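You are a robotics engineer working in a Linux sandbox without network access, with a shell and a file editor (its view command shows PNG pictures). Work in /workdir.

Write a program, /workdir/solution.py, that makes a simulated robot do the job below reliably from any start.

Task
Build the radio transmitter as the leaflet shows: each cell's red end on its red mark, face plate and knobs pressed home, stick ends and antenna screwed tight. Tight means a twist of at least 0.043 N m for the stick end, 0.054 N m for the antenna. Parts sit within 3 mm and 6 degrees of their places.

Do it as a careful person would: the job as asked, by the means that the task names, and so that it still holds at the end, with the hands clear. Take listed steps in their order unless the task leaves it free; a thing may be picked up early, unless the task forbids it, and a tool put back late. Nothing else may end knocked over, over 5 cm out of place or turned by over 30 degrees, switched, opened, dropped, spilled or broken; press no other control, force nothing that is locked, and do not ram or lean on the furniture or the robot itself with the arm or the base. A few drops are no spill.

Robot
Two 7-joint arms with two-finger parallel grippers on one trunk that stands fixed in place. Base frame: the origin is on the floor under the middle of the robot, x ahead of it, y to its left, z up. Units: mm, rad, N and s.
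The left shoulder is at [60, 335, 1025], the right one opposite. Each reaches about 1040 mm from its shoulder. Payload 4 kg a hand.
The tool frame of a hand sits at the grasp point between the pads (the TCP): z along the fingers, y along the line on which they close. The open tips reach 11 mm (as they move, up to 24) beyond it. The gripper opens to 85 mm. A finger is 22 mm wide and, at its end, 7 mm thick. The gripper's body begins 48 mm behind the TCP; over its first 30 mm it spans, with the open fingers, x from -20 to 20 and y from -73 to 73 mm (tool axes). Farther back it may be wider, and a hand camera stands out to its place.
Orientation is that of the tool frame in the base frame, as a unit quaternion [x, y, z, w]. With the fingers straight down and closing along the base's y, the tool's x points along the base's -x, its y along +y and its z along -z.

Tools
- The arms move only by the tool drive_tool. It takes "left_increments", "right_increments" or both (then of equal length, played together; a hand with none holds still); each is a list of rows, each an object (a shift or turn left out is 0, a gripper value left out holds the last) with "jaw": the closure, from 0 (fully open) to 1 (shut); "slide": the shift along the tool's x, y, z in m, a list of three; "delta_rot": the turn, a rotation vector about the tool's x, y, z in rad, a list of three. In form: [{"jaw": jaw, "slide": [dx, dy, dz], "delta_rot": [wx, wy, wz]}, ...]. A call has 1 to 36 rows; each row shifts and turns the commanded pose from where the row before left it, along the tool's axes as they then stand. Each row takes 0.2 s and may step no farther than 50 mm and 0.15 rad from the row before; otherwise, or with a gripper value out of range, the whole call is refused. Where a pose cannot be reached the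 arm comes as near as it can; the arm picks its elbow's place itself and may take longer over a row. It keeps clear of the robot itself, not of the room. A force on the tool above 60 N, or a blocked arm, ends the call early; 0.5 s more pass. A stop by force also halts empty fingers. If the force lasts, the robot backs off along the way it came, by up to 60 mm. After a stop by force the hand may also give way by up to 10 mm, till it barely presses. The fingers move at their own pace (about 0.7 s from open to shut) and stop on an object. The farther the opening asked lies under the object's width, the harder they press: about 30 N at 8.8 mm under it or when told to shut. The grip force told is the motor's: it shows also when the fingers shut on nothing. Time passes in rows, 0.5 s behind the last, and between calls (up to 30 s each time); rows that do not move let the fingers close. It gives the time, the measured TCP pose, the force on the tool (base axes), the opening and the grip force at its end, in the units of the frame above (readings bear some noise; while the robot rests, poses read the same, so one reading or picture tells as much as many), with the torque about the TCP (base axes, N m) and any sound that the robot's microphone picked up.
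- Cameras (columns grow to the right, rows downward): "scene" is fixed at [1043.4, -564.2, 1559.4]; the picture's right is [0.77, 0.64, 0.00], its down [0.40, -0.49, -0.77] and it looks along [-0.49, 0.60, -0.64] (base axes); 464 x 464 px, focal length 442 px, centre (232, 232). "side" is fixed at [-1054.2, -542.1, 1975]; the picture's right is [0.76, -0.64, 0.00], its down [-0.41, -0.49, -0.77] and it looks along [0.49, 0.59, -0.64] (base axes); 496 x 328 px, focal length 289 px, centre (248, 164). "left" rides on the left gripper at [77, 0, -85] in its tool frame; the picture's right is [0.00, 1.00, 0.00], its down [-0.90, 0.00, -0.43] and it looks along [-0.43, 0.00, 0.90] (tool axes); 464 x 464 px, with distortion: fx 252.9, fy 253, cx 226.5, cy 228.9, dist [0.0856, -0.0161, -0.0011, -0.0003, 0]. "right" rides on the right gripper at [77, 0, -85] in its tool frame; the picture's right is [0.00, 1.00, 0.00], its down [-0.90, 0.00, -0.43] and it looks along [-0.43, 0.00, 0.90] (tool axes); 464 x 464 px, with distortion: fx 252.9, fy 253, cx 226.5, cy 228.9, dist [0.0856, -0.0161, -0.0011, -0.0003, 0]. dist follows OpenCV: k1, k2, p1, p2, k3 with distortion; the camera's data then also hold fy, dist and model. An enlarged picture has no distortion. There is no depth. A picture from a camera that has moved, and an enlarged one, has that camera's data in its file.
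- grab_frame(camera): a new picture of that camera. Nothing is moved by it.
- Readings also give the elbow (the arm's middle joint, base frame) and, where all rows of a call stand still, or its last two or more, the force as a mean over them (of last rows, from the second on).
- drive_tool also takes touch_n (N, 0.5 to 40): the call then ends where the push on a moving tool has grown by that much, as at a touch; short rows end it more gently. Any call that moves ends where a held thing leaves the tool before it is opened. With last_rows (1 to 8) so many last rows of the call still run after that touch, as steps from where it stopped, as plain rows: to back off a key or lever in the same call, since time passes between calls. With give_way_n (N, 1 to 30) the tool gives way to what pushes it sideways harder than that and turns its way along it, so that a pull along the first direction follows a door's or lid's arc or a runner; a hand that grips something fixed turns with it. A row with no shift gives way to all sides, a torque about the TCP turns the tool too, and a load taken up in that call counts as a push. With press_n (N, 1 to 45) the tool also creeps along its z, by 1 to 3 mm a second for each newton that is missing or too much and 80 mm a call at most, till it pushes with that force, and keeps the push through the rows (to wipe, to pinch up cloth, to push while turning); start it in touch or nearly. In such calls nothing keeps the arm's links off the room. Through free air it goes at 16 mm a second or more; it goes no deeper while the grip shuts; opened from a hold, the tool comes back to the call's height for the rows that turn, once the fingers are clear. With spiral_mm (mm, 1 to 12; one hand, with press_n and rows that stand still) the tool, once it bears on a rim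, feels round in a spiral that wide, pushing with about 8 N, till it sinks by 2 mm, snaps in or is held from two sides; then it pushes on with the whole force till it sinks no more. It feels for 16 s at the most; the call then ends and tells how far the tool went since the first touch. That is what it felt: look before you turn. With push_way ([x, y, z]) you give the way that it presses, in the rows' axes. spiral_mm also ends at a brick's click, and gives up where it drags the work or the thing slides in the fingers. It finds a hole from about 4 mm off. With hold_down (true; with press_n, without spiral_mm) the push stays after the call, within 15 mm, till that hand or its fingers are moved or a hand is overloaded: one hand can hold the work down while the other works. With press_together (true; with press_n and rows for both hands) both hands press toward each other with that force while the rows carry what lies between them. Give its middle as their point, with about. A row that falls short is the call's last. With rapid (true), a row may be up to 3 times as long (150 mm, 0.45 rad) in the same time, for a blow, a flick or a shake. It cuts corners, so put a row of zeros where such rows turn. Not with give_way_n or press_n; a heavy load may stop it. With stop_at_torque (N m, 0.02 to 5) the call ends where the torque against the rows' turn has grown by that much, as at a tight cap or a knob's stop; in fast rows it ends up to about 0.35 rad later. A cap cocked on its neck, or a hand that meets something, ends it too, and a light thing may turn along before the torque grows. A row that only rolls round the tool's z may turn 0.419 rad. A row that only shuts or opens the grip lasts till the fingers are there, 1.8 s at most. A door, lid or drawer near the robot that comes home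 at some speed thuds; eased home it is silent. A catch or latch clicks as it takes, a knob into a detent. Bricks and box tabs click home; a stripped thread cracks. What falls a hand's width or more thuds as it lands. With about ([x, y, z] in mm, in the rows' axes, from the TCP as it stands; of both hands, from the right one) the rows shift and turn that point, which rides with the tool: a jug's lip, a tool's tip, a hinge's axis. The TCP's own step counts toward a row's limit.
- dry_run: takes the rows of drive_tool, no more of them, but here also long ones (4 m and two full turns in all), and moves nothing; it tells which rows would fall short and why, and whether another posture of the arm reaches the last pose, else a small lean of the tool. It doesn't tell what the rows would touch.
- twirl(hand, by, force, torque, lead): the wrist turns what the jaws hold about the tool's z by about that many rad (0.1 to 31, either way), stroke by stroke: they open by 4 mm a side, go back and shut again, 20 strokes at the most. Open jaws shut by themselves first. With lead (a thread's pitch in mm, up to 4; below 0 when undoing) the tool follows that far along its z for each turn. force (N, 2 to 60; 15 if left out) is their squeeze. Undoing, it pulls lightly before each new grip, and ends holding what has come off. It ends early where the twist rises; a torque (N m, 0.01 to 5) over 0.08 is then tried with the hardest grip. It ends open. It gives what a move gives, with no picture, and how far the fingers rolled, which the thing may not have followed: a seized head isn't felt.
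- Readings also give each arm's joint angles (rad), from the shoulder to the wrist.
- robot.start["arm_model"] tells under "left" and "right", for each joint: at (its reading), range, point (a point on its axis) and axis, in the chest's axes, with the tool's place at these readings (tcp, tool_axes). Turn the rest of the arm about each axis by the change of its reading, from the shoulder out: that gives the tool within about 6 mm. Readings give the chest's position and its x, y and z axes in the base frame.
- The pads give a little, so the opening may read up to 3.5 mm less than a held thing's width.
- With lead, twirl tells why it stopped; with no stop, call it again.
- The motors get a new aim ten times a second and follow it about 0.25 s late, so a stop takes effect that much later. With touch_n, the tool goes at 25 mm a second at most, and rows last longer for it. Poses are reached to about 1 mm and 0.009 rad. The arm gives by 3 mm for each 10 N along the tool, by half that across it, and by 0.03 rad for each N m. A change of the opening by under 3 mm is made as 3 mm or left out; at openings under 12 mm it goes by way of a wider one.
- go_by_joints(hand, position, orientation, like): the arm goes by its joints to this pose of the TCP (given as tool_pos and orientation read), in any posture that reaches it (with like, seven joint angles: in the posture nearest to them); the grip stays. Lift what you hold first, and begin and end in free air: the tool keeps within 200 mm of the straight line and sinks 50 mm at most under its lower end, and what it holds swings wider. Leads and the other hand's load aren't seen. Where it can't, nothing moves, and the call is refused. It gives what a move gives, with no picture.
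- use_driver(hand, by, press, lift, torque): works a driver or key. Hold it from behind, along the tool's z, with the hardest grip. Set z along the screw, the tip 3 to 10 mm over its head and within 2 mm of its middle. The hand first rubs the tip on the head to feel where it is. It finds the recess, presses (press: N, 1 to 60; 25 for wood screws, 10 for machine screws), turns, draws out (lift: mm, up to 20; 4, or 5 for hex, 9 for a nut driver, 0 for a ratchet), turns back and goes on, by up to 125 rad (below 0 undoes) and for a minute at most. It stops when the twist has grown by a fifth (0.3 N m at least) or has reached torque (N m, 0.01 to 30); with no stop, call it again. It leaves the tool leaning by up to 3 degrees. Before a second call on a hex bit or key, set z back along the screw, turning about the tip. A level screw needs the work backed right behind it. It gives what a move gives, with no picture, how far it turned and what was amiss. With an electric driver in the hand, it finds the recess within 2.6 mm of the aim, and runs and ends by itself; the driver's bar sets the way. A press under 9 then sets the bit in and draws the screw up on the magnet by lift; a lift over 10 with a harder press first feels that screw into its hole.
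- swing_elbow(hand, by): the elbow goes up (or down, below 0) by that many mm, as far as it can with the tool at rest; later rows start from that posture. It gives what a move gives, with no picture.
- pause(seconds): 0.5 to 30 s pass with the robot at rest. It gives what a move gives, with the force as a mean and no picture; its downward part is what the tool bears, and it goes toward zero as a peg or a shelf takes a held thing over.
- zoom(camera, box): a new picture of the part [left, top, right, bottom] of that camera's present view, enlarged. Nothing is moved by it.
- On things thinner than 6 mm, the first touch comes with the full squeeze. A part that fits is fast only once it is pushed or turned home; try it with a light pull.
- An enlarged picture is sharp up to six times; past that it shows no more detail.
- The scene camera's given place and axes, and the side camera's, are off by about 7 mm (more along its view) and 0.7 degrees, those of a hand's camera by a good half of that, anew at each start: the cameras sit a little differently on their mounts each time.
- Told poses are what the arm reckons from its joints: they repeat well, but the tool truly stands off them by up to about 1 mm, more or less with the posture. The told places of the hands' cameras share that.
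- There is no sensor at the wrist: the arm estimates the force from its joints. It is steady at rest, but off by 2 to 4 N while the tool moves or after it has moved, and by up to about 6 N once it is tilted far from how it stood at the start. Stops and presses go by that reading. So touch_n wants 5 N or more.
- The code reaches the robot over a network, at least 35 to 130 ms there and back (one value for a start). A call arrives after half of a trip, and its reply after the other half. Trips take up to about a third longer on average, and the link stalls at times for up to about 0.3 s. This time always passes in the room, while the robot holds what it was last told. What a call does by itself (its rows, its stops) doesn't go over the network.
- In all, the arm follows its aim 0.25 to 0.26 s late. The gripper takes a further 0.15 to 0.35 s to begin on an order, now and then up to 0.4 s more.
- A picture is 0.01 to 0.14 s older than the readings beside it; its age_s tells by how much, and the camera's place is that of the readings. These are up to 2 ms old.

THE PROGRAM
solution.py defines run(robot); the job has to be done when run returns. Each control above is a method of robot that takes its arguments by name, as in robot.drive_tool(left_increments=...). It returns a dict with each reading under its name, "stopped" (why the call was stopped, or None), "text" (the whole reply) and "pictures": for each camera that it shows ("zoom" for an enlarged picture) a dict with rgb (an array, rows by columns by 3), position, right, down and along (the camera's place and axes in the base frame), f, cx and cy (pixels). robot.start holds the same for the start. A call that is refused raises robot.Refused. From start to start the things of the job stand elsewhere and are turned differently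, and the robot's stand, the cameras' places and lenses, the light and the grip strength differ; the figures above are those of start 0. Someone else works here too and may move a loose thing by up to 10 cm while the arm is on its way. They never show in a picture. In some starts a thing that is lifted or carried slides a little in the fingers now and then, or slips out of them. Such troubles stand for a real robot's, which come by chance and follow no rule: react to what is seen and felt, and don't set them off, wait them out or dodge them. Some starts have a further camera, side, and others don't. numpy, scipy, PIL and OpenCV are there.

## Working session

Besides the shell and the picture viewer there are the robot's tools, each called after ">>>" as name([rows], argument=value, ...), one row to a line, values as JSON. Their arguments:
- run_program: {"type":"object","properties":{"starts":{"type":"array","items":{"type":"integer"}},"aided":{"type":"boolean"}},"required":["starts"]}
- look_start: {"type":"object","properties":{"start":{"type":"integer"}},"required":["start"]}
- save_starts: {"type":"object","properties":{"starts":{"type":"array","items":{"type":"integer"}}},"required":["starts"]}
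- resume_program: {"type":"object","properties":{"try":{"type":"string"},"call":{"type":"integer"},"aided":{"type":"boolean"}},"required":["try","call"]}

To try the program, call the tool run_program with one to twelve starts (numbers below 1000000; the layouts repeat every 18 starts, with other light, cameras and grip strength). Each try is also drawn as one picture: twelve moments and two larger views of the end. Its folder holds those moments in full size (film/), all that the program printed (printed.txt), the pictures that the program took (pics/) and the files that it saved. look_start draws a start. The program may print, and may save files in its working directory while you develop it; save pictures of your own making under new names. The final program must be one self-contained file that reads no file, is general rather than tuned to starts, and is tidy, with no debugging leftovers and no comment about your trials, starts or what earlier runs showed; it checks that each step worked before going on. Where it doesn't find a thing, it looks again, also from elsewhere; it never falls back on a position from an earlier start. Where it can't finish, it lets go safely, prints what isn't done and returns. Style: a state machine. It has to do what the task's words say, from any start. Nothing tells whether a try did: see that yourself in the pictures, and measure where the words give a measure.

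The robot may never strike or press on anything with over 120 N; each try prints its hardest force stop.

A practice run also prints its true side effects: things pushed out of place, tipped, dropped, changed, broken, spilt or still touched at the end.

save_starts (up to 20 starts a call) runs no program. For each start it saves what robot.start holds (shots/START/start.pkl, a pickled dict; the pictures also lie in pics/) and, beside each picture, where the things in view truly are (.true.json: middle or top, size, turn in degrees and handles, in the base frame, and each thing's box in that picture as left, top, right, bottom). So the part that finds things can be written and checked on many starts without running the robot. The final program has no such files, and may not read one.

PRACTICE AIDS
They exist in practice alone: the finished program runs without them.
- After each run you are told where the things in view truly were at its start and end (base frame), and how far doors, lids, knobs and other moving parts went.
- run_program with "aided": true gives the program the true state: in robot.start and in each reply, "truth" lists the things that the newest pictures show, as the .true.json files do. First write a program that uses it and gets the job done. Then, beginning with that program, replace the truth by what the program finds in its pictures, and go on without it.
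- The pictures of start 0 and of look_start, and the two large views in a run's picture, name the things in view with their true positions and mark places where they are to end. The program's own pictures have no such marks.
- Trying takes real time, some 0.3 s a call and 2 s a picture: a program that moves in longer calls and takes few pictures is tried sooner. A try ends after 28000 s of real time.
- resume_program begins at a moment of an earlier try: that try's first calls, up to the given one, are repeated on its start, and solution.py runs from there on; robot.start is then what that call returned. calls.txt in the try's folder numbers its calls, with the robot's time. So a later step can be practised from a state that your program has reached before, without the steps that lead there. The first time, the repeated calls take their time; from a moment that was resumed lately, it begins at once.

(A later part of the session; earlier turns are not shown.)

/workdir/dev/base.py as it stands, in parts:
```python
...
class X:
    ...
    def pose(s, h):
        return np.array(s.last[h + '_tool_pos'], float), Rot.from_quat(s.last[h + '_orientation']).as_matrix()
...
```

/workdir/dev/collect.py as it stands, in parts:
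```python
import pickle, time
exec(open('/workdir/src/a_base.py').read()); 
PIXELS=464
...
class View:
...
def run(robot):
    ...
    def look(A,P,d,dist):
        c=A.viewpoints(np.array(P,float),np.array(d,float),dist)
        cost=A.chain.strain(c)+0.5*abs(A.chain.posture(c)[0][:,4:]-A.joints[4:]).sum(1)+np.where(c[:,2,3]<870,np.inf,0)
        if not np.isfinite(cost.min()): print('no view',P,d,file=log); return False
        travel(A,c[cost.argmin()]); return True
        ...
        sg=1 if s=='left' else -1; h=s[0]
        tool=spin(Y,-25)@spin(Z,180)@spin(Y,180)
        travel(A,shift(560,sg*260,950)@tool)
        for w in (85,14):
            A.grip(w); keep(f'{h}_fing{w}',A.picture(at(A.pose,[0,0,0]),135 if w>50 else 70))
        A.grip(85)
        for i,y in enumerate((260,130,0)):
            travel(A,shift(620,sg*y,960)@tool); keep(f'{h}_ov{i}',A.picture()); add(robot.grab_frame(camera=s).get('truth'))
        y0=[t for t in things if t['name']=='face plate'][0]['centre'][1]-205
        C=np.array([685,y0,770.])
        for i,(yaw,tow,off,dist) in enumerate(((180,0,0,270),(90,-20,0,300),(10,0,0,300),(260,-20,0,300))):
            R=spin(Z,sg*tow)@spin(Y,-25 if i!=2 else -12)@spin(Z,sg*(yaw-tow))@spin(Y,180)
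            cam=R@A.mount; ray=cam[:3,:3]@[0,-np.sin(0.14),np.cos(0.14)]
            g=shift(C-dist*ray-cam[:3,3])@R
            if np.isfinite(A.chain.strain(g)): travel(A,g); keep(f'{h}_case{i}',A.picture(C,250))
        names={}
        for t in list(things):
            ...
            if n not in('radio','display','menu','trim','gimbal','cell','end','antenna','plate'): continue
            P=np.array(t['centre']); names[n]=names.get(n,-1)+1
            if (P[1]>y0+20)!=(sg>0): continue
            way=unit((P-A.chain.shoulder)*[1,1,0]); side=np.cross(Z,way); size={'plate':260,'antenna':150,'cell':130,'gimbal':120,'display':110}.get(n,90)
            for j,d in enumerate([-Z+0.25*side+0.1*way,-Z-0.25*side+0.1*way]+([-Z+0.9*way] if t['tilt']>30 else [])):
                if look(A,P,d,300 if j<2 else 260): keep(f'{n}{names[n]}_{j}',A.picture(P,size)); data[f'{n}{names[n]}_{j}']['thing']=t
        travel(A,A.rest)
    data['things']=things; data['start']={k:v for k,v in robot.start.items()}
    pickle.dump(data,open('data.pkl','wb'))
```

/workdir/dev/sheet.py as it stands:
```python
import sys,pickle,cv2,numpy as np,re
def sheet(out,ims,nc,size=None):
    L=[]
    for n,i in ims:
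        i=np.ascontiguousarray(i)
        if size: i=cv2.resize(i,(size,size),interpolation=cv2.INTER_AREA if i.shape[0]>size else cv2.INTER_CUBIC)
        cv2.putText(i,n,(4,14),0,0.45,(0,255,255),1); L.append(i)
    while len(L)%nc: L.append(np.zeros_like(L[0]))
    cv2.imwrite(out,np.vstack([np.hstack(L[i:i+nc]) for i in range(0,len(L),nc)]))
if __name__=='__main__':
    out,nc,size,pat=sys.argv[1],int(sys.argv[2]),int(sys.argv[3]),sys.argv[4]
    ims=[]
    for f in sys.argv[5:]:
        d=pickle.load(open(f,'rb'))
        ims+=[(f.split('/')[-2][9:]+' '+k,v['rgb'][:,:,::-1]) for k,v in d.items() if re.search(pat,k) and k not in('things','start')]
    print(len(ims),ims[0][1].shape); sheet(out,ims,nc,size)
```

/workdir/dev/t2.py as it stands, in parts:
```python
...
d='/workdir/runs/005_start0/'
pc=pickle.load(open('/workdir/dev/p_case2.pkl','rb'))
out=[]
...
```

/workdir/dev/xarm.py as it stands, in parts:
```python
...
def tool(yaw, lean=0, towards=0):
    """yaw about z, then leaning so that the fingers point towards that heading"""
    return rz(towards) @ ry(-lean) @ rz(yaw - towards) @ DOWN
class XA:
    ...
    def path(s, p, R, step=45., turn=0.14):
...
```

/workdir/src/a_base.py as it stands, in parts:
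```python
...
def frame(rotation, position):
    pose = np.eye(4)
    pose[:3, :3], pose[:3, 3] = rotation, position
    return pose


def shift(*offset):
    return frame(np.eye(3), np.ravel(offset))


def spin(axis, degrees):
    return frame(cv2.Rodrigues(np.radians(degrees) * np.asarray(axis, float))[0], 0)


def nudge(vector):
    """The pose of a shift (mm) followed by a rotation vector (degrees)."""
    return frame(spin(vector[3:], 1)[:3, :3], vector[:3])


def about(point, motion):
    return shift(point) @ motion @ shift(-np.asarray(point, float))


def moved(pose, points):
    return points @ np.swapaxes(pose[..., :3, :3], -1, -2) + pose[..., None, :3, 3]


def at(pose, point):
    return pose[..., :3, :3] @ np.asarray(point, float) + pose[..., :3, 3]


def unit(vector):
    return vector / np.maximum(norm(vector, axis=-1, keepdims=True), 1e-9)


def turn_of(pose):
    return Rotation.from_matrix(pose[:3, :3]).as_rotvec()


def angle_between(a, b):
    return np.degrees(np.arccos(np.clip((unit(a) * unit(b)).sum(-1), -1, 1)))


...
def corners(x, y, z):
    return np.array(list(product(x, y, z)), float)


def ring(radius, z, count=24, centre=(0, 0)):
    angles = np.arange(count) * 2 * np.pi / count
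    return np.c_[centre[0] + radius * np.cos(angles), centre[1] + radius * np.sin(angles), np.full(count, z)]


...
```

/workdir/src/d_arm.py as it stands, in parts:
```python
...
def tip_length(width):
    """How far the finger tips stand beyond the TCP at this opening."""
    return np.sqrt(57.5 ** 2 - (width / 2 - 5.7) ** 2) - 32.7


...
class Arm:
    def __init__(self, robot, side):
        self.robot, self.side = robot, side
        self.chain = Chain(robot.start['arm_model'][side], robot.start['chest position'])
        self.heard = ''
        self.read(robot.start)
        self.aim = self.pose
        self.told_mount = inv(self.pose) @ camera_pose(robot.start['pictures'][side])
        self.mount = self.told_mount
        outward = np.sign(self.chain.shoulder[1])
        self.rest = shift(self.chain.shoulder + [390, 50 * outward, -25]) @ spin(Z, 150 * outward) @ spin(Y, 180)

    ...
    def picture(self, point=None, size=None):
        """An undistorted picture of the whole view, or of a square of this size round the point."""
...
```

View /workdir/v/a.png

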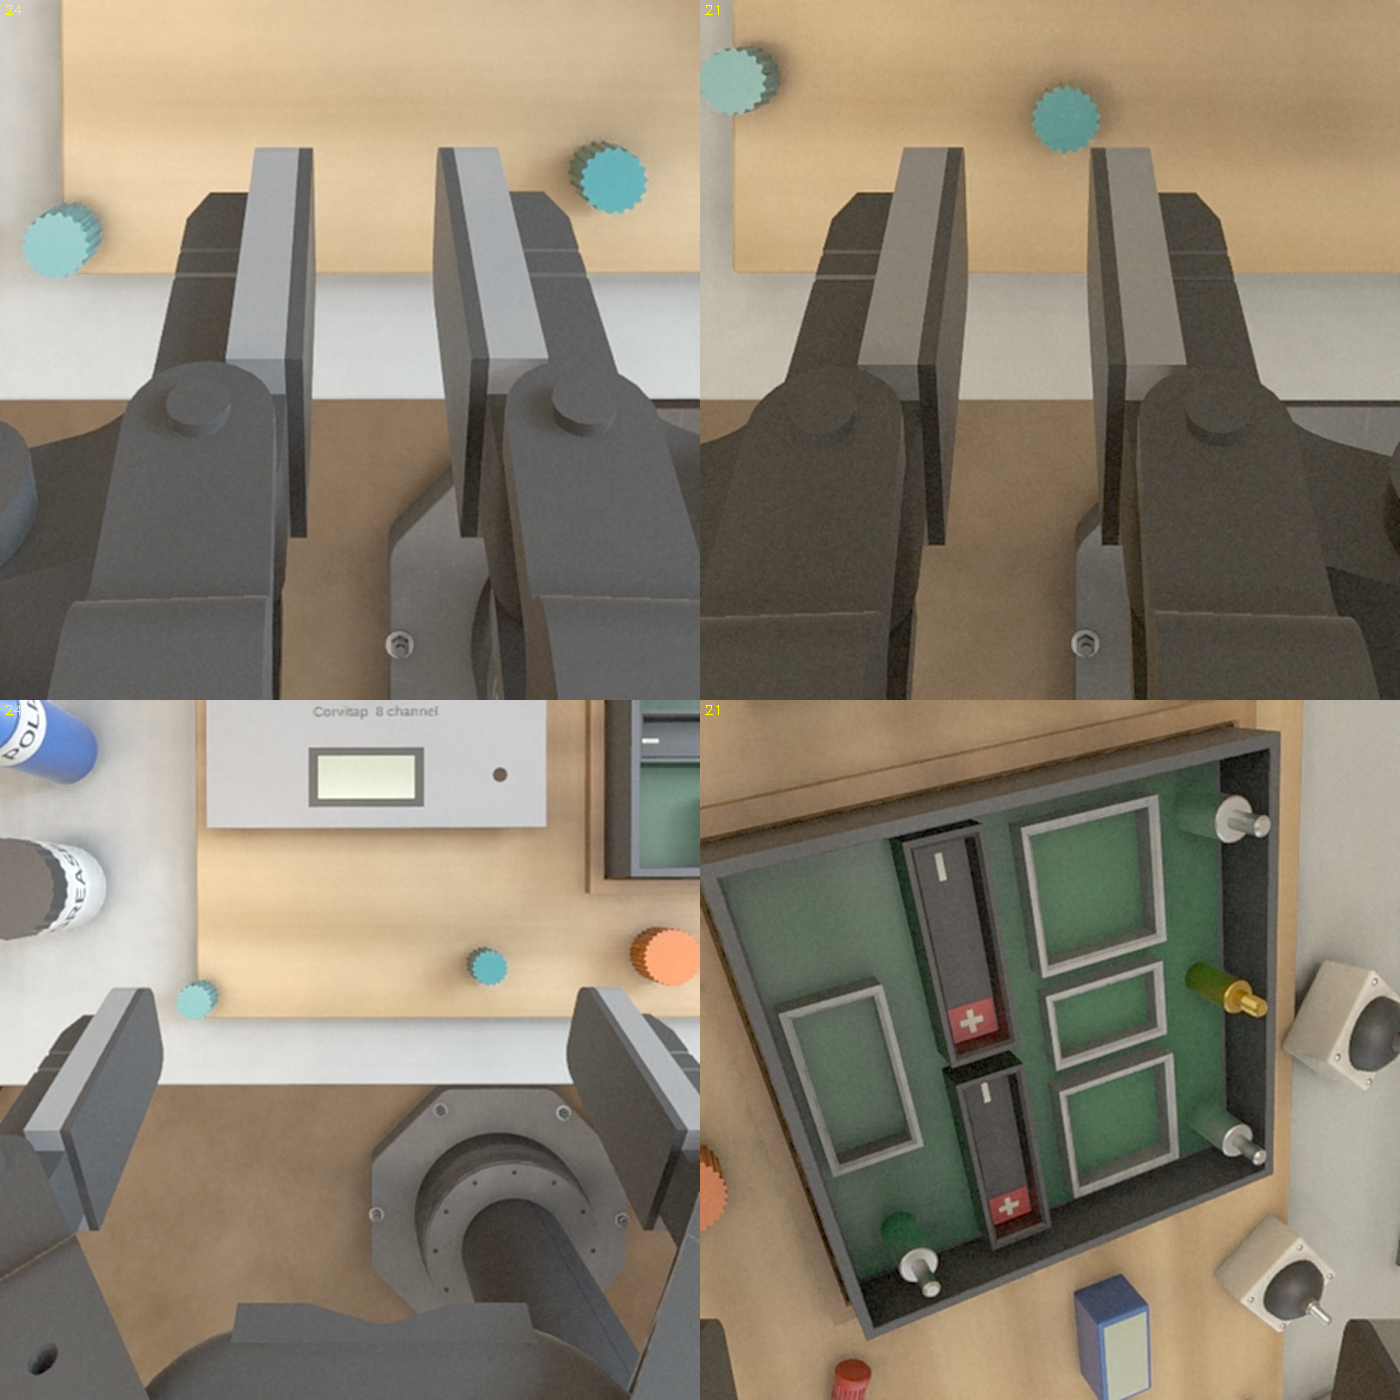

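```bash
cd /workdir; cat > src/b_view.py <<'EOF'
# ---------------------------------------------------------------- pictures

PIXELS = 464
WOOD = np.array([1.36, 1.0, 0.62])
# hue and its tolerance (degrees), least saturation
COLOURS = {'red': (0, 13, 0.5), 'orange': (16, 10, 0.6), 'yellow': (47, 8, 0.6), 'green': (125, 28, 0.42),
           'teal': (180, 35, 0.2), 'blue': (225, 25, 0.35)}


def camera_pose(picture):
    u, _, vt = np.linalg.svd(np.c_[picture['right'], picture['down'], picture['along']])
    return frame(u @ vt, picture['position'])


def ramp(values, middle, half):
    return np.clip(0.5 + (values - middle) / (2 * half), 0, 1)


class View:
    """A picture of a hand's camera."""

    def __init__(self, arm, picture):
        self.arm, self.width = arm, arm.width
        self.tool = camera_pose(picture) @ inv(arm.told_mount)
        self.rgb = picture['rgb'].astype(np.float32)
        self.f, self.centre = picture['f'], np.array([picture['cx'], picture['cy']]) - 0.5
        self.maps = {}

    @property
    def camera(self):
        return self.tool @ self.arm.mount

    def pixels(self, local):
        return self.f * local[..., :2] / np.maximum(local[..., 2:], 1) + self.centre

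    def project(self, points):
        return self.pixels(moved(inv(self.camera), points))

    def ground(self, pixel, height):
        """The point at this height that the pixel shows."""
        ray, eye = self.camera[:3, :3] @ np.r_[(pixel - self.centre) / self.f, 1], self.camera[:3, 3]
        return eye + ray * (height - eye[2]) / ray[2]

    def map(self, name):
        """How much each pixel looks like this: 'pale', 'dark', or colours joined by a plus."""
        if name not in self.maps:
            rgb = cv2.GaussianBlur(self.rgb, (0, 0), 0.7) * self.arm.balance
            if name in ('pale', 'dark'):
                self.maps[name] = rgb[..., 2] if name == 'pale' else -rgb[..., 0]
            else:
                hue, saturation, value = cv2.split(cv2.cvtColor(rgb.astype(np.float32), cv2.COLOR_RGB2HSV))
                self.maps[name] = ramp(value, 0.2, 0.08) * np.max([
                    ramp(-abs((hue - middle + 180) % 360 - 180), -spread, 0.4 * spread) * ramp(saturation, least, 0.12)
                    for middle, spread, least in map(COLOURS.get, name.split('+'))], axis=0)
        return self.maps[name]

    def read(self, image, pixels):
        return map_coordinates(image, [pixels[..., 1], pixels[..., 0]], order=1, cval=np.nan)

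    def stencil(self, solids, margin=0):
        """The pixels that these convex solids (in the camera's frame) cover."""
        mask = np.zeros((PIXELS, PIXELS), np.uint8)
        for solid in solids:
            hull = cv2.convexHull(np.clip(self.pixels(solid) * 8, -3e4, 3e4).astype(np.int32))
            cv2.fillConvexPoly(mask, hull, 1, shift=3)
        return cv2.dilate(mask, np.ones((2 * margin + 1,) * 2, np.uint8)).astype(np.float32)

    def hand(self, held=False):
        """The pixels that the hand hides; of a held thing, the fingers' inner faces hide nothing."""
        tip, half = tip_length(self.width), self.width / 2
        solids = [corners((10 if held else -11, 11), (half, half + 7), (tip - 38, tip)),
                  corners((-8, 8), (half + 7, half + 13), (tip - 40, tip - 8)),
                  corners((-18, 18), (half, half + 22), (-70, tip - 40))]
        solids += [solid * [1, -1, 1] for solid in solids] + [corners((-36, 36), (-45, 45), (-95, -58))]
        return self.stencil([moved(inv(self.arm.mount), solid) for solid in solids], 2)

    def edges(self, name, pixels, normals, reach):
        """Where the map drops most along each normal, and whether that is a clear edge."""
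        steps = np.arange(-int(reach) - 4, int(reach) + 5)
        profiles = self.read(self.map(name), pixels[:, None] + steps[:, None] * normals[:, None])
        drops = np.nan_to_num(-gaussian_filter1d(profiles, 1.0, axis=1, order=1))
        peaks = (drops[:, 1:-1] >= drops[:, :-2]) & (drops[:, 1:-1] >= drops[:, 2:]) & (abs(steps[1:-1]) <= reach)
        scores = peaks * drops[:, 1:-1] * np.exp(-(steps[1:-1] / reach) ** 2)
        best, rows = scores.argmax(1) + 1, np.arange(len(pixels))
        before, peak, after = (drops[rows, best + i] for i in (-1, 0, 1))
        offsets = steps[best] + 0.5 * (before - after) / np.minimum(before - 2 * peak + after, -1e-6)
        clear = (scores.max(1) > 0) & (peak > (0.06 if name.split('+')[0] in COLOURS else 0.015))
        return pixels + offsets[:, None] * normals, clear


# ---------------------------------------------------------------- fitting models to pictures

@dataclass
class Outline:
    """A convex solid, or a flat patch that faces one way, and the map that is high inside of it."""
    points: np.ndarray
    look: str
    facing: np.ndarray = None
    above: float = -np.inf


def trace(view, outlines, to_camera, hidden):
    """Points along the outlines where the view shows them, with their outward normals in the picture.

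    A solid hides the outlines that are listed before it, and those of its own look.
    """
    eye, traces = inv(to_camera)[:3, 3], []
    masks = [None if o.facing is not None or len(outlines) == 1 else view.stencil([moved(to_camera, o.points)], 1)
             for o in outlines]
    for i, outline in enumerate(outlines):
        if outline.facing is not None and unit(eye - outline.points.mean(0)) @ outline.facing < 0.3:
            continue
        pixels = view.pixels(moved(to_camera, outline.points))
        order = cv2.convexHull(pixels.astype(np.float32), returnPoints=False)[:, 0]
        order = np.r_[order, order[0]]
        sides = np.diff(pixels[order], axis=0)
        arc = np.r_[0, np.cumsum(norm(sides, axis=1))]
        stations = (np.arange(count := int(np.clip(arc[-1] / 6, 16, 80))) + 0.5) * arc[-1] / count
        points = np.stack([np.interp(stations, arc, column) for column in outline.points[order].T], 1)
        normals = unit(sides[np.searchsorted(arc, stations) - 1]) @ [[0, -1], [1, 0]]
        pixels = view.pixels(moved(to_camera, points))
        shown = (view.read(hidden, pixels) < 0.5) & (points[:, 2] >= outline.above)
        for j, mask in enumerate(masks):
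            if mask is not None and j != i and (j > i or outlines[j].look == outline.look):
                shown &= view.read(mask, pixels) < 0.5
        if shown.any():
            traces.append((outline.look, points[shown], pixels[shown], normals[shown]))
    return traces


def align(sights, spread, reaches):
    """Finds the parameters that lay the outlines on the pictures' edges.

    A sight is a view, its outlines, a function from the parameters to their pose before the camera,
    and a mask of hidden pixels. The parameters are expected within their spread of zero.
    Gives the parameters, and for each sight the share of its outlines that lies on an edge.
    """
    x, spread = np.zeros(len(spread)), np.maximum(spread, 1e-4)
    for reach in reaches:
        found = []
        for view, outlines, place, hidden in sights:
            traces = trace(view, outlines, place(x), hidden)
            if not traces:
                continue
            points, normals = (np.vstack([t[i] for t in traces]) for i in (1, 3))
            scale = view.f / max(moved(place(x), points)[:, 2].mean(), 30)
            edges = [view.edges(look, pixels, ways, max(reach * scale, 2)) for look, _, pixels, ways in traces]
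            found.append((view, place, points, normals / scale, *map(np.concatenate, zip(*edges)), max(0.2, 0.4 / scale)))
        if not found:
            return x, 0.0

        def misses(y):
            return np.concatenate([((view.pixels(moved(place(y), points)) - edges) * normals).sum(1)
                                   for view, place, points, normals, edges, _, _ in found])

        clear = np.concatenate([f[5] for f in found])
        noise = np.concatenate([np.full(len(f[5]), f[6]) for f in found])
        miss = misses(x)
        slopes = np.stack([(misses(x + 0.01 * e) - miss) / 0.01 for e in np.eye(len(x))], 1)
        step = np.zeros(len(x))
        for _ in range(5):
            weights = 0.25 * clear / noise ** 2 / (1 + ((miss + slopes @ step) / np.maximum(reach / 4, noise)) ** 2)
            step = -np.linalg.solve(slopes.T * weights @ slopes + np.diag(spread ** -2.0),
                                    slopes.T * weights @ miss + x / spread ** 2)
        x = x + step
    return x, np.mean(clear & (abs(miss + slopes @ step) < 2.5 * noise))


def fit(views, outlines, pose, spread, reaches=(3, 2, 1, 0.7), axes=np.eye(4), held=False):
    """The pose near the given one that the views show, and how well it fits (0 to 1).

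    The spread is that of the shifts along and the turns (degrees) about the axes, at the model's middle.
    """
    pivot = frame(axes[:3, :3], at(pose, np.vstack([o.points for o in outlines]).mean(0)))
    rest = inv(pivot) @ pose
    sights = [(view, outlines, lambda x, base=inv(view.camera) @ pivot: base @ nudge(x) @ rest, view.hand(held))
              for view in views]
    x, support = align(sights, spread, reaches)
    return pivot @ nudge(x) @ rest, support


EOF
cat > dev/h.py <<'EOF'
import pickle,glob,sys,time,os
sys.path.insert(0,'/workdir/dev')
from sheet import sheet
for _f in sorted(glob.glob('/workdir/src/[a-z]_*.py')): exec(compile(open(_f).read(),_f,'exec'))
np.set_printoptions(precision=2,suppress=True,linewidth=200)
class FA:
    def __init__(s,p): s.told_mount=p['told_mount']; s.mount=s.told_mount.copy(); s.balance=np.ones(3,np.float32)/130; s.side=p['side']
SETS=sorted(glob.glob('/workdir/runs/01[78]_start*/data.pkl'))
def load(f,cal=True):
    d=pickle.load(open(f,'rb')); arms={s[0]:FA(d[s[0]+'_ov0']) for s in('left','right')}; V={}
    for k,p in d.items():
        if k in('things','start'): continue
        A=arms[p['side'][0]]; A.width=p['width']; V[k]=View(A,p); V[k].thing=p.get('thing')
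    case=None
    cf=f.replace('data.pkl','cal.pkl')
    if cal and os.path.exists(cf):
        c=pickle.load(open(cf,'rb')); case=c['case']
        for h in 'lr': arms[h].mount,arms[h].balance=c[h]
    return d,arms,V,case
def show(v,outlines=(),pose=None,im=None,col=(0,255,255),k=2,held=False,to_camera=None,hidden=None):
    if im is None: im=cv2.resize(np.ascontiguousarray((255*(v.rgb/255)**0.8).astype(np.uint8)[:,:,::-1]),None,fx=k,fy=k,interpolation=cv2.INTER_CUBIC)
    if outlines:
        for _,P,px,n in trace(v,outlines,inv(v.camera)@pose if to_camera is None else to_camera,v.hand(held) if hidden is None else hidden):
            for p in px: cv2.circle(im,tuple(((p+0.5)*k*16-8).astype(int).tolist()),16,col,-1,cv2.LINE_AA,4)
    return im
def desc(p): return '%s yaw %.1f tilt %.1f'%(p[:3,3],np.degrees(np.arctan2(p[1,0],p[0,0])),angle_between(p[:3,2],Z))
EOF
cat > dev/t3.py <<'EOF'
exec(open('/workdir/dev/h.py').read())
ims=[]
for f in SETS[:3]:
    d,arms,V,_=load(f)
    for k in('l_fing14','l_fing85','l_ov0'):
        v=V[k]; im=show(v,k=1); m=v.hand()
        c,_=cv2.findContours(m.astype(np.uint8),cv2.RETR_LIST,cv2.CHAIN_APPROX_NONE); cv2.drawContours(im,c,-1,(0,255,255),1); ims.append((k,im))
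sheet('v/a.png',ims,3,400)
EOF
python dev/t3.py
```

```text
(no output)
```

View /workdir/v/a.png

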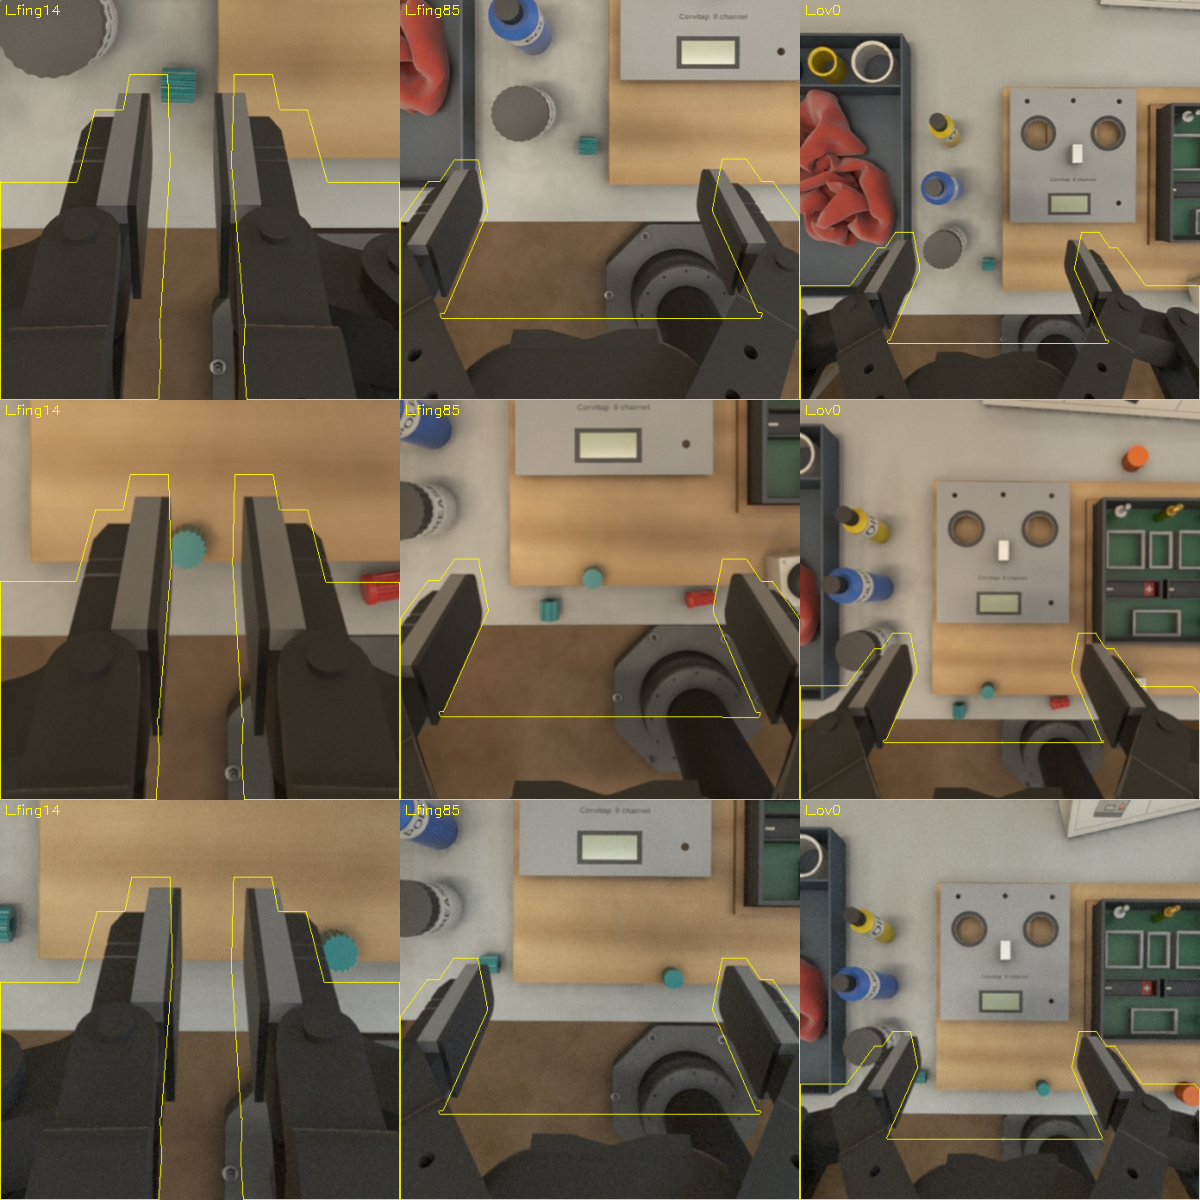

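```bash
cd /workdir; cat >> src/b_view.py <<'EOF'
def search(views, outlines, poses, blur):
    """Of many poses, the one whose outlines lie best along the views' edges."""
    scores, typical = np.zeros(len(poses)), poses[len(poses) // 2]
    for view in views:
        to_camera = inv(view.camera)
        for look, points, _, _ in trace(view, outlines(view), to_camera @ typical, np.zeros((PIXELS, PIXELS))):
            pass
EOF
python - <<'EOF'
s=open('/workdir/src/b_view.py').read()
s=s[:s.index('def search(')]
s+='''def agreement(view, outlines, to_camera, blur):
    """For many poses of flat outlines before the camera: how well each follows the picture's edges."""
    scores, blur = np.zeros(len(to_camera)), max(blur * view.f / np.median(to_camera[:, 2, 3]), 1)
    for outline in outlines:
        smooth = cv2.GaussianBlur(view.map(outline.look), (0, 0), blur)
        slope = np.dstack(np.gradient(smooth)[::-1]) * blur
        slope = np.pad(slope / (norm(slope, axis=2, keepdims=True) + 0.03), ((1, 1), (1, 1), (0, 0)))
        order = cv2.convexHull(outline.points[:, :2].astype(np.float32), returnPoints=False)[:, 0] \\
            if outline.facing[2] else np.arange(4)
        loop = outline.points[np.r_[order, order[0]]]
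        for point, side in zip(*stations(loop, loop, 20)):
            a, b = (view.pixels(at(to_camera, point + unit(side) * i)) for i in (0, 1))
            column, row = np.clip(a + 1.5, 0, PIXELS + 1).astype(int).T
            scores += (slope[row, column] * (unit(b - a) @ [[0, -1], [1, 0]])).sum(1)
    return scores


'''
EOF
python - <<'EOF'
s=open('/workdir/src/b_view.py').read()
s=s[:s.index('def search(')]
s=s.replace('''def trace(view''','''def stations(loop, count):
    """Evenly spaced places along a closed loop: the side that each lies on, and how far along it."""
    arc = np.r_[0, np.cumsum(norm(np.roll(loop, -1, 0) - loop, axis=1))]
    places = np.interp((np.arange(count) + 0.5) * arc[-1] / count, arc, np.arange(len(arc)))
    return places.astype(int), places[:, None] % 1


def trace(view''')
s=s.replace('''        order = np.r_[order, order[0]]
        sides = np.diff(pixels[order], axis=0)
        arc = np.r_[0, np.cumsum(norm(sides, axis=1))]
        stations = (np.arange(count := int(np.clip(arc[-1] / 6, 16, 80))) + 0.5) * arc[-1] / count
        points = np.stack([np.interp(stations, arc, column) for column in outline.points[order].T], 1)
        normals = unit(sides[np.searchsorted(arc, stations) - 1]) @ [[0, -1], [1, 0]]
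''','''        sides, shares = stations(pixels[order], int(np.clip(np.ptp(pixels, axis=0).sum() / 3, 16, 80)))
        first, second = order[sides], np.roll(order, -1)[sides]
        points = outline.points[first] * (1 - shares) + outline.points[second] * shares
        normals = unit(pixels[second] - pixels[first]) @ [[0, -1], [1, 0]]
''')
s+='''def agreement(view, patches, to_camera, blur):
    """For many poses of flat patches before the camera: how well each follows the picture's edges."""
    scores = np.zeros(len(to_camera))
    blur = max(blur * view.f / np.median(to_camera[:, 2, 3]), 1)
    for patch in patches:
        slope = np.dstack(np.gradient(cv2.GaussianBlur(view.map(patch.look), (0, 0), blur))[::-1]) * blur
        slope = np.pad(slope / (norm(slope, axis=2, keepdims=True) + 0.03), ((1, 1), (1, 1), (0, 0)))
        for side, share in zip(*stations(patch.points, 16)):
            along = np.roll(patch.points, -1, 0)[side] - patch.points[side]
            point = patch.points[side] + share * along
            here, ahead = view.pixels(at(to_camera, point)), view.pixels(at(to_camera, point + unit(along)))
            column, row = np.clip(here + 1.5, 0, PIXELS + 1).astype(int).T
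            scores += (slope[row, column] * (unit(ahead - here) @ [[0, -1], [1, 0]])).sum(1)
    return scores


def scatter(pose, xs, ys, zs, turns):
    """The pose, shifted along the base's axes and turned about the vertical in every combination."""
    poses = np.repeat([about(pose[:3, 3], spin(Z, turn)) @ pose for turn in turns], len(xs) * len(ys) * len(zs), 0)
    poses[:, :3, 3] += np.tile(corners(xs, ys, zs), (len(turns), 1))
    return poses


'''
open('/workdir/src/b_view.py','w').write(s)
s=open('/workdir/src/a_base.py').read()
s=s.replace('''def ring(''','''def oblong(half_x, half_y, z, centre=(0, 0)):
    return np.c_[centre + np.array([[1, 1], [-1, 1], [-1, -1], [1, -1]]) * [half_x, half_y], np.full(4, z)]


def ring(''')
open('/workdir/src/a_base.py','w').write(s)
EOF
cat > dev/ba1.py <<'EOF'
exec(open('/workdir/dev/h.py').read())
POCKETS=[((30,47),24.5,24.5),((30,-47),24.5,24.5),((30,0),23.5,14.5),((-65,5),16.5,30.5)]
POSTS=[(73,62),(73,-62),(-64,-62)]
FR=[Outline(oblong(a-i,b-i,15,c),l,Z) for c,a,b in POCKETS for i,l in((0,'pale'),(3,'dark'))]
CASE=FR+[Outline(ring(7,30,24,c),'pale',Z) for c in POSTS]+[Outline(corners((-85,85),(-90,90),(0,32)),'dark',above=31.5)]
CASE=CASE[-1:]+CASE[:-1]
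def fingers(w):
    t=tip_length(w)
    return [Outline(oblong(16,2.45,11,(-(t-18.5),s*(w/2+3.85)))@spin(Y,90)[:3,:3].T,'pale',X) for s in(1,-1)]
NONE=np.zeros((PIXELS,PIXELS),np.float32)
if __name__=='__main__':
  ims=[]
  for f in SETS:
    d,arms,V,_=load(f,False); t0=time.time()
    y0=[t for t in d['things'] if t['name']=='face plate'][0]['centre'][1]-205
    out={}
    for h in 'lr':
        A=arms[h]; fv=[V[h+'_fing85'],V[h+'_fing14']]
        g=scatter(inv(A.told_mount),np.arange(-14,14.1,1),np.arange(-14,14.1,1),np.arange(-15,15.1,3),[-1,0,1])
        sc=sum(agreement(v,fingers(v.width),g,0.5) for v in fv)
        A.mount=inv(g[sc.argmax()])
        cv=[V[k] for k in V if k.startswith(h+'_case')]
        g=scatter(shift(685,y0,752),np.arange(-10,10.1,1),np.arange(-10,10.1,1),[-4,0,4],[-1,0,1])
        case=g[agreement(cv[0],FR,inv(cv[0].camera)@g,0.8).argmax()]
        m0=A.mount; piv=shift(0,0,10)
        mount=lambda x: piv@nudge(x[:6])@inv(piv)@m0
        cp=lambda x: case@nudge([x[6],x[7],x[8],0,0,x[9]])
        sights=[(v,fingers(v.width),lambda x:inv(mount(x)),NONE) for v in fv]+[(v,CASE,lambda x,v=v:inv(v.tool@mount(x))@cp(x),v.hand()) for v in cv]
        x,sup=align(sights,[3,3,3,1,1,1,5,5,5,2],(5,4,3,2,1.5,1,0.7))
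        A.mount=mount(x); e=inv(A.told_mount)@A.mount
        print(f[-18:-9],h,'%.1f'%sc.max(),'sup %.2f'%sup,e[:3,3],np.degrees(turn_of(e)),desc(shift(0,-y0,0)@cp(x)),'%.1fs'%(time.time()-t0))
        out[h]=(A.mount,A.balance); out['case']=cp(x)
        if len(ims)<6: ims+=[(f[-12:-9],show(v,fingers(v.width),v.tool,hidden=NONE)) for v in fv]+[('c',show(cv[-1],CASE,cp(x)))]
    pickle.dump(out,open(f.replace('data.pkl','cal.pkl'),'wb'))
  sheet('v/a.png',ims,3,600)
EOF
python dev/ba1.py
```

```text
7_start12 l 43.6 sup 0.76 [ 3.75 -3.74 -7.62] [ 0.01  0.05 -0.02] [685.47  -1.13 748.96] yaw 0.0 tilt 0.0 0.5s
7_start12 r 51.5 sup 0.76 [-1.36  1.08 -1.75] [-0.29 -0.15  0.  ] [685.55   0.26 751.85] yaw -0.1 tilt 0.0 1.0s
17_start7 l 37.7 sup 0.76 [-1.35 -1.66  7.63] [0.45 0.22 0.24] [686.22  -0.02 750.15] yaw -0.1 tilt 0.0 0.5s
17_start7 r 38.3 sup 0.77 [-1.73  0.69  2.  ] [ 0.03  0.46 -0.37] [686.56  -0.42 750.65] yaw 0.0 tilt 0.0 0.9s
8_start20 l 41.7 sup 0.79 [-2.57 -1.26 -1.43] [ 0.04  0.02 -0.33] [686.55   0.5  749.74] yaw 0.1 tilt 0.0 0.5s
8_start20 r 49.8 sup 0.77 [  2.09  -0.58 -10.33] [ 0.14 -0.06  0.41] [685.27  -0.57 754.21] yaw -0.4 tilt 0.0 0.9s
8_start21 l 36.1 sup 0.77 [ 2.74 -0.82  3.22] [-0.06 -0.    0.08] [684.97  -1.34 749.66] yaw -0.1 tilt 0.0 0.5s
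8_start21 r 39.8 sup 0.76 [ 2.72  3.23 -0.94] [ 0.05 -0.31  0.84] [685.23  -0.51 751.85] yaw -0.4 tilt 0.0 0.9s
8_start23 l 37.8 sup 0.76 [1.77 2.42 1.8 ] [ 0.31 -0.23 -0.  ] [686.24  -0.94 748.71] yaw -0.0 tilt 0.0 0.5s
8_start23 r 33.1 sup 0.75 [1.99 2.32 8.03] [-0.03 -0.25  0.12] [685.3    0.28 751.72] yaw -0.1 tilt 0.0 0.9s
8_start24 l 46.8 sup 0.77 [-2.05 -0.82  1.54] [-0.06 -0.43  0.08] [685.59  -1.61 748.92] yaw -0.2 tilt 0.0 0.5s
8_start24 r 53.9 sup 0.64 [-1.81  1.93  3.43] [-0.48  0.39  0.01] [686.12   1.46 749.35] yaw 0.0 tilt 0.0 0.9s
8_start26 l 40.8 sup 0.77 [-4.99  7.11  4.  ] [ 0.44 -0.24 -0.3 ] [683.5    0.43 750.93] yaw 0.2 tilt 0.0 0.4s
8_start26 r 52.1 sup 0.74 [-1.65 -2.61  3.27] [-0.01  0.54 -0.46] [684.74   0.82 749.51] yaw 0.1 tilt 0.0 0.9s
8_start27 l 40.3 sup 0.76 [-1.17  3.58 -0.68] [0.28 0.27 0.38] [684.55  -1.39 751.59] yaw -0.3 tilt 0.0 0.4s
8_start27 r 40.8 sup 0.78 [ 0.47  0.17 -1.97] [ 0.1   0.01 -0.16] [686.26  -1.17 749.55] yaw -0.2 tilt 0.0 0.9s
8_start29 l 45.7 sup 0.78 [-4.34 -0.16 -2.95] [-0.55  0.01 -0.33] [686.16   0.17 750.49] yaw 0.1 tilt 0.0 0.4s
8_start29 r 54.2 sup 0.63 [-0.77 -2.28  0.35] [-0.3   0.09 -0.2 ] [685.96   2.18 749.4 ] yaw 0.5 tilt 0.0 0.9s
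8_start31 l 37.2 sup 0.77 [ 0.17 -4.9  -1.06] [ 0.26 -0.09  0.76] [684.53  -0.17 749.92] yaw -0.3 tilt 0.0 0.4s
8_start31 r 48.8 sup 0.78 [-2.24  2.15  0.9 ] [0.09 0.17 0.04] [684.44  -0.16 754.42] yaw -0.1 tilt 0.0 0.8s
```

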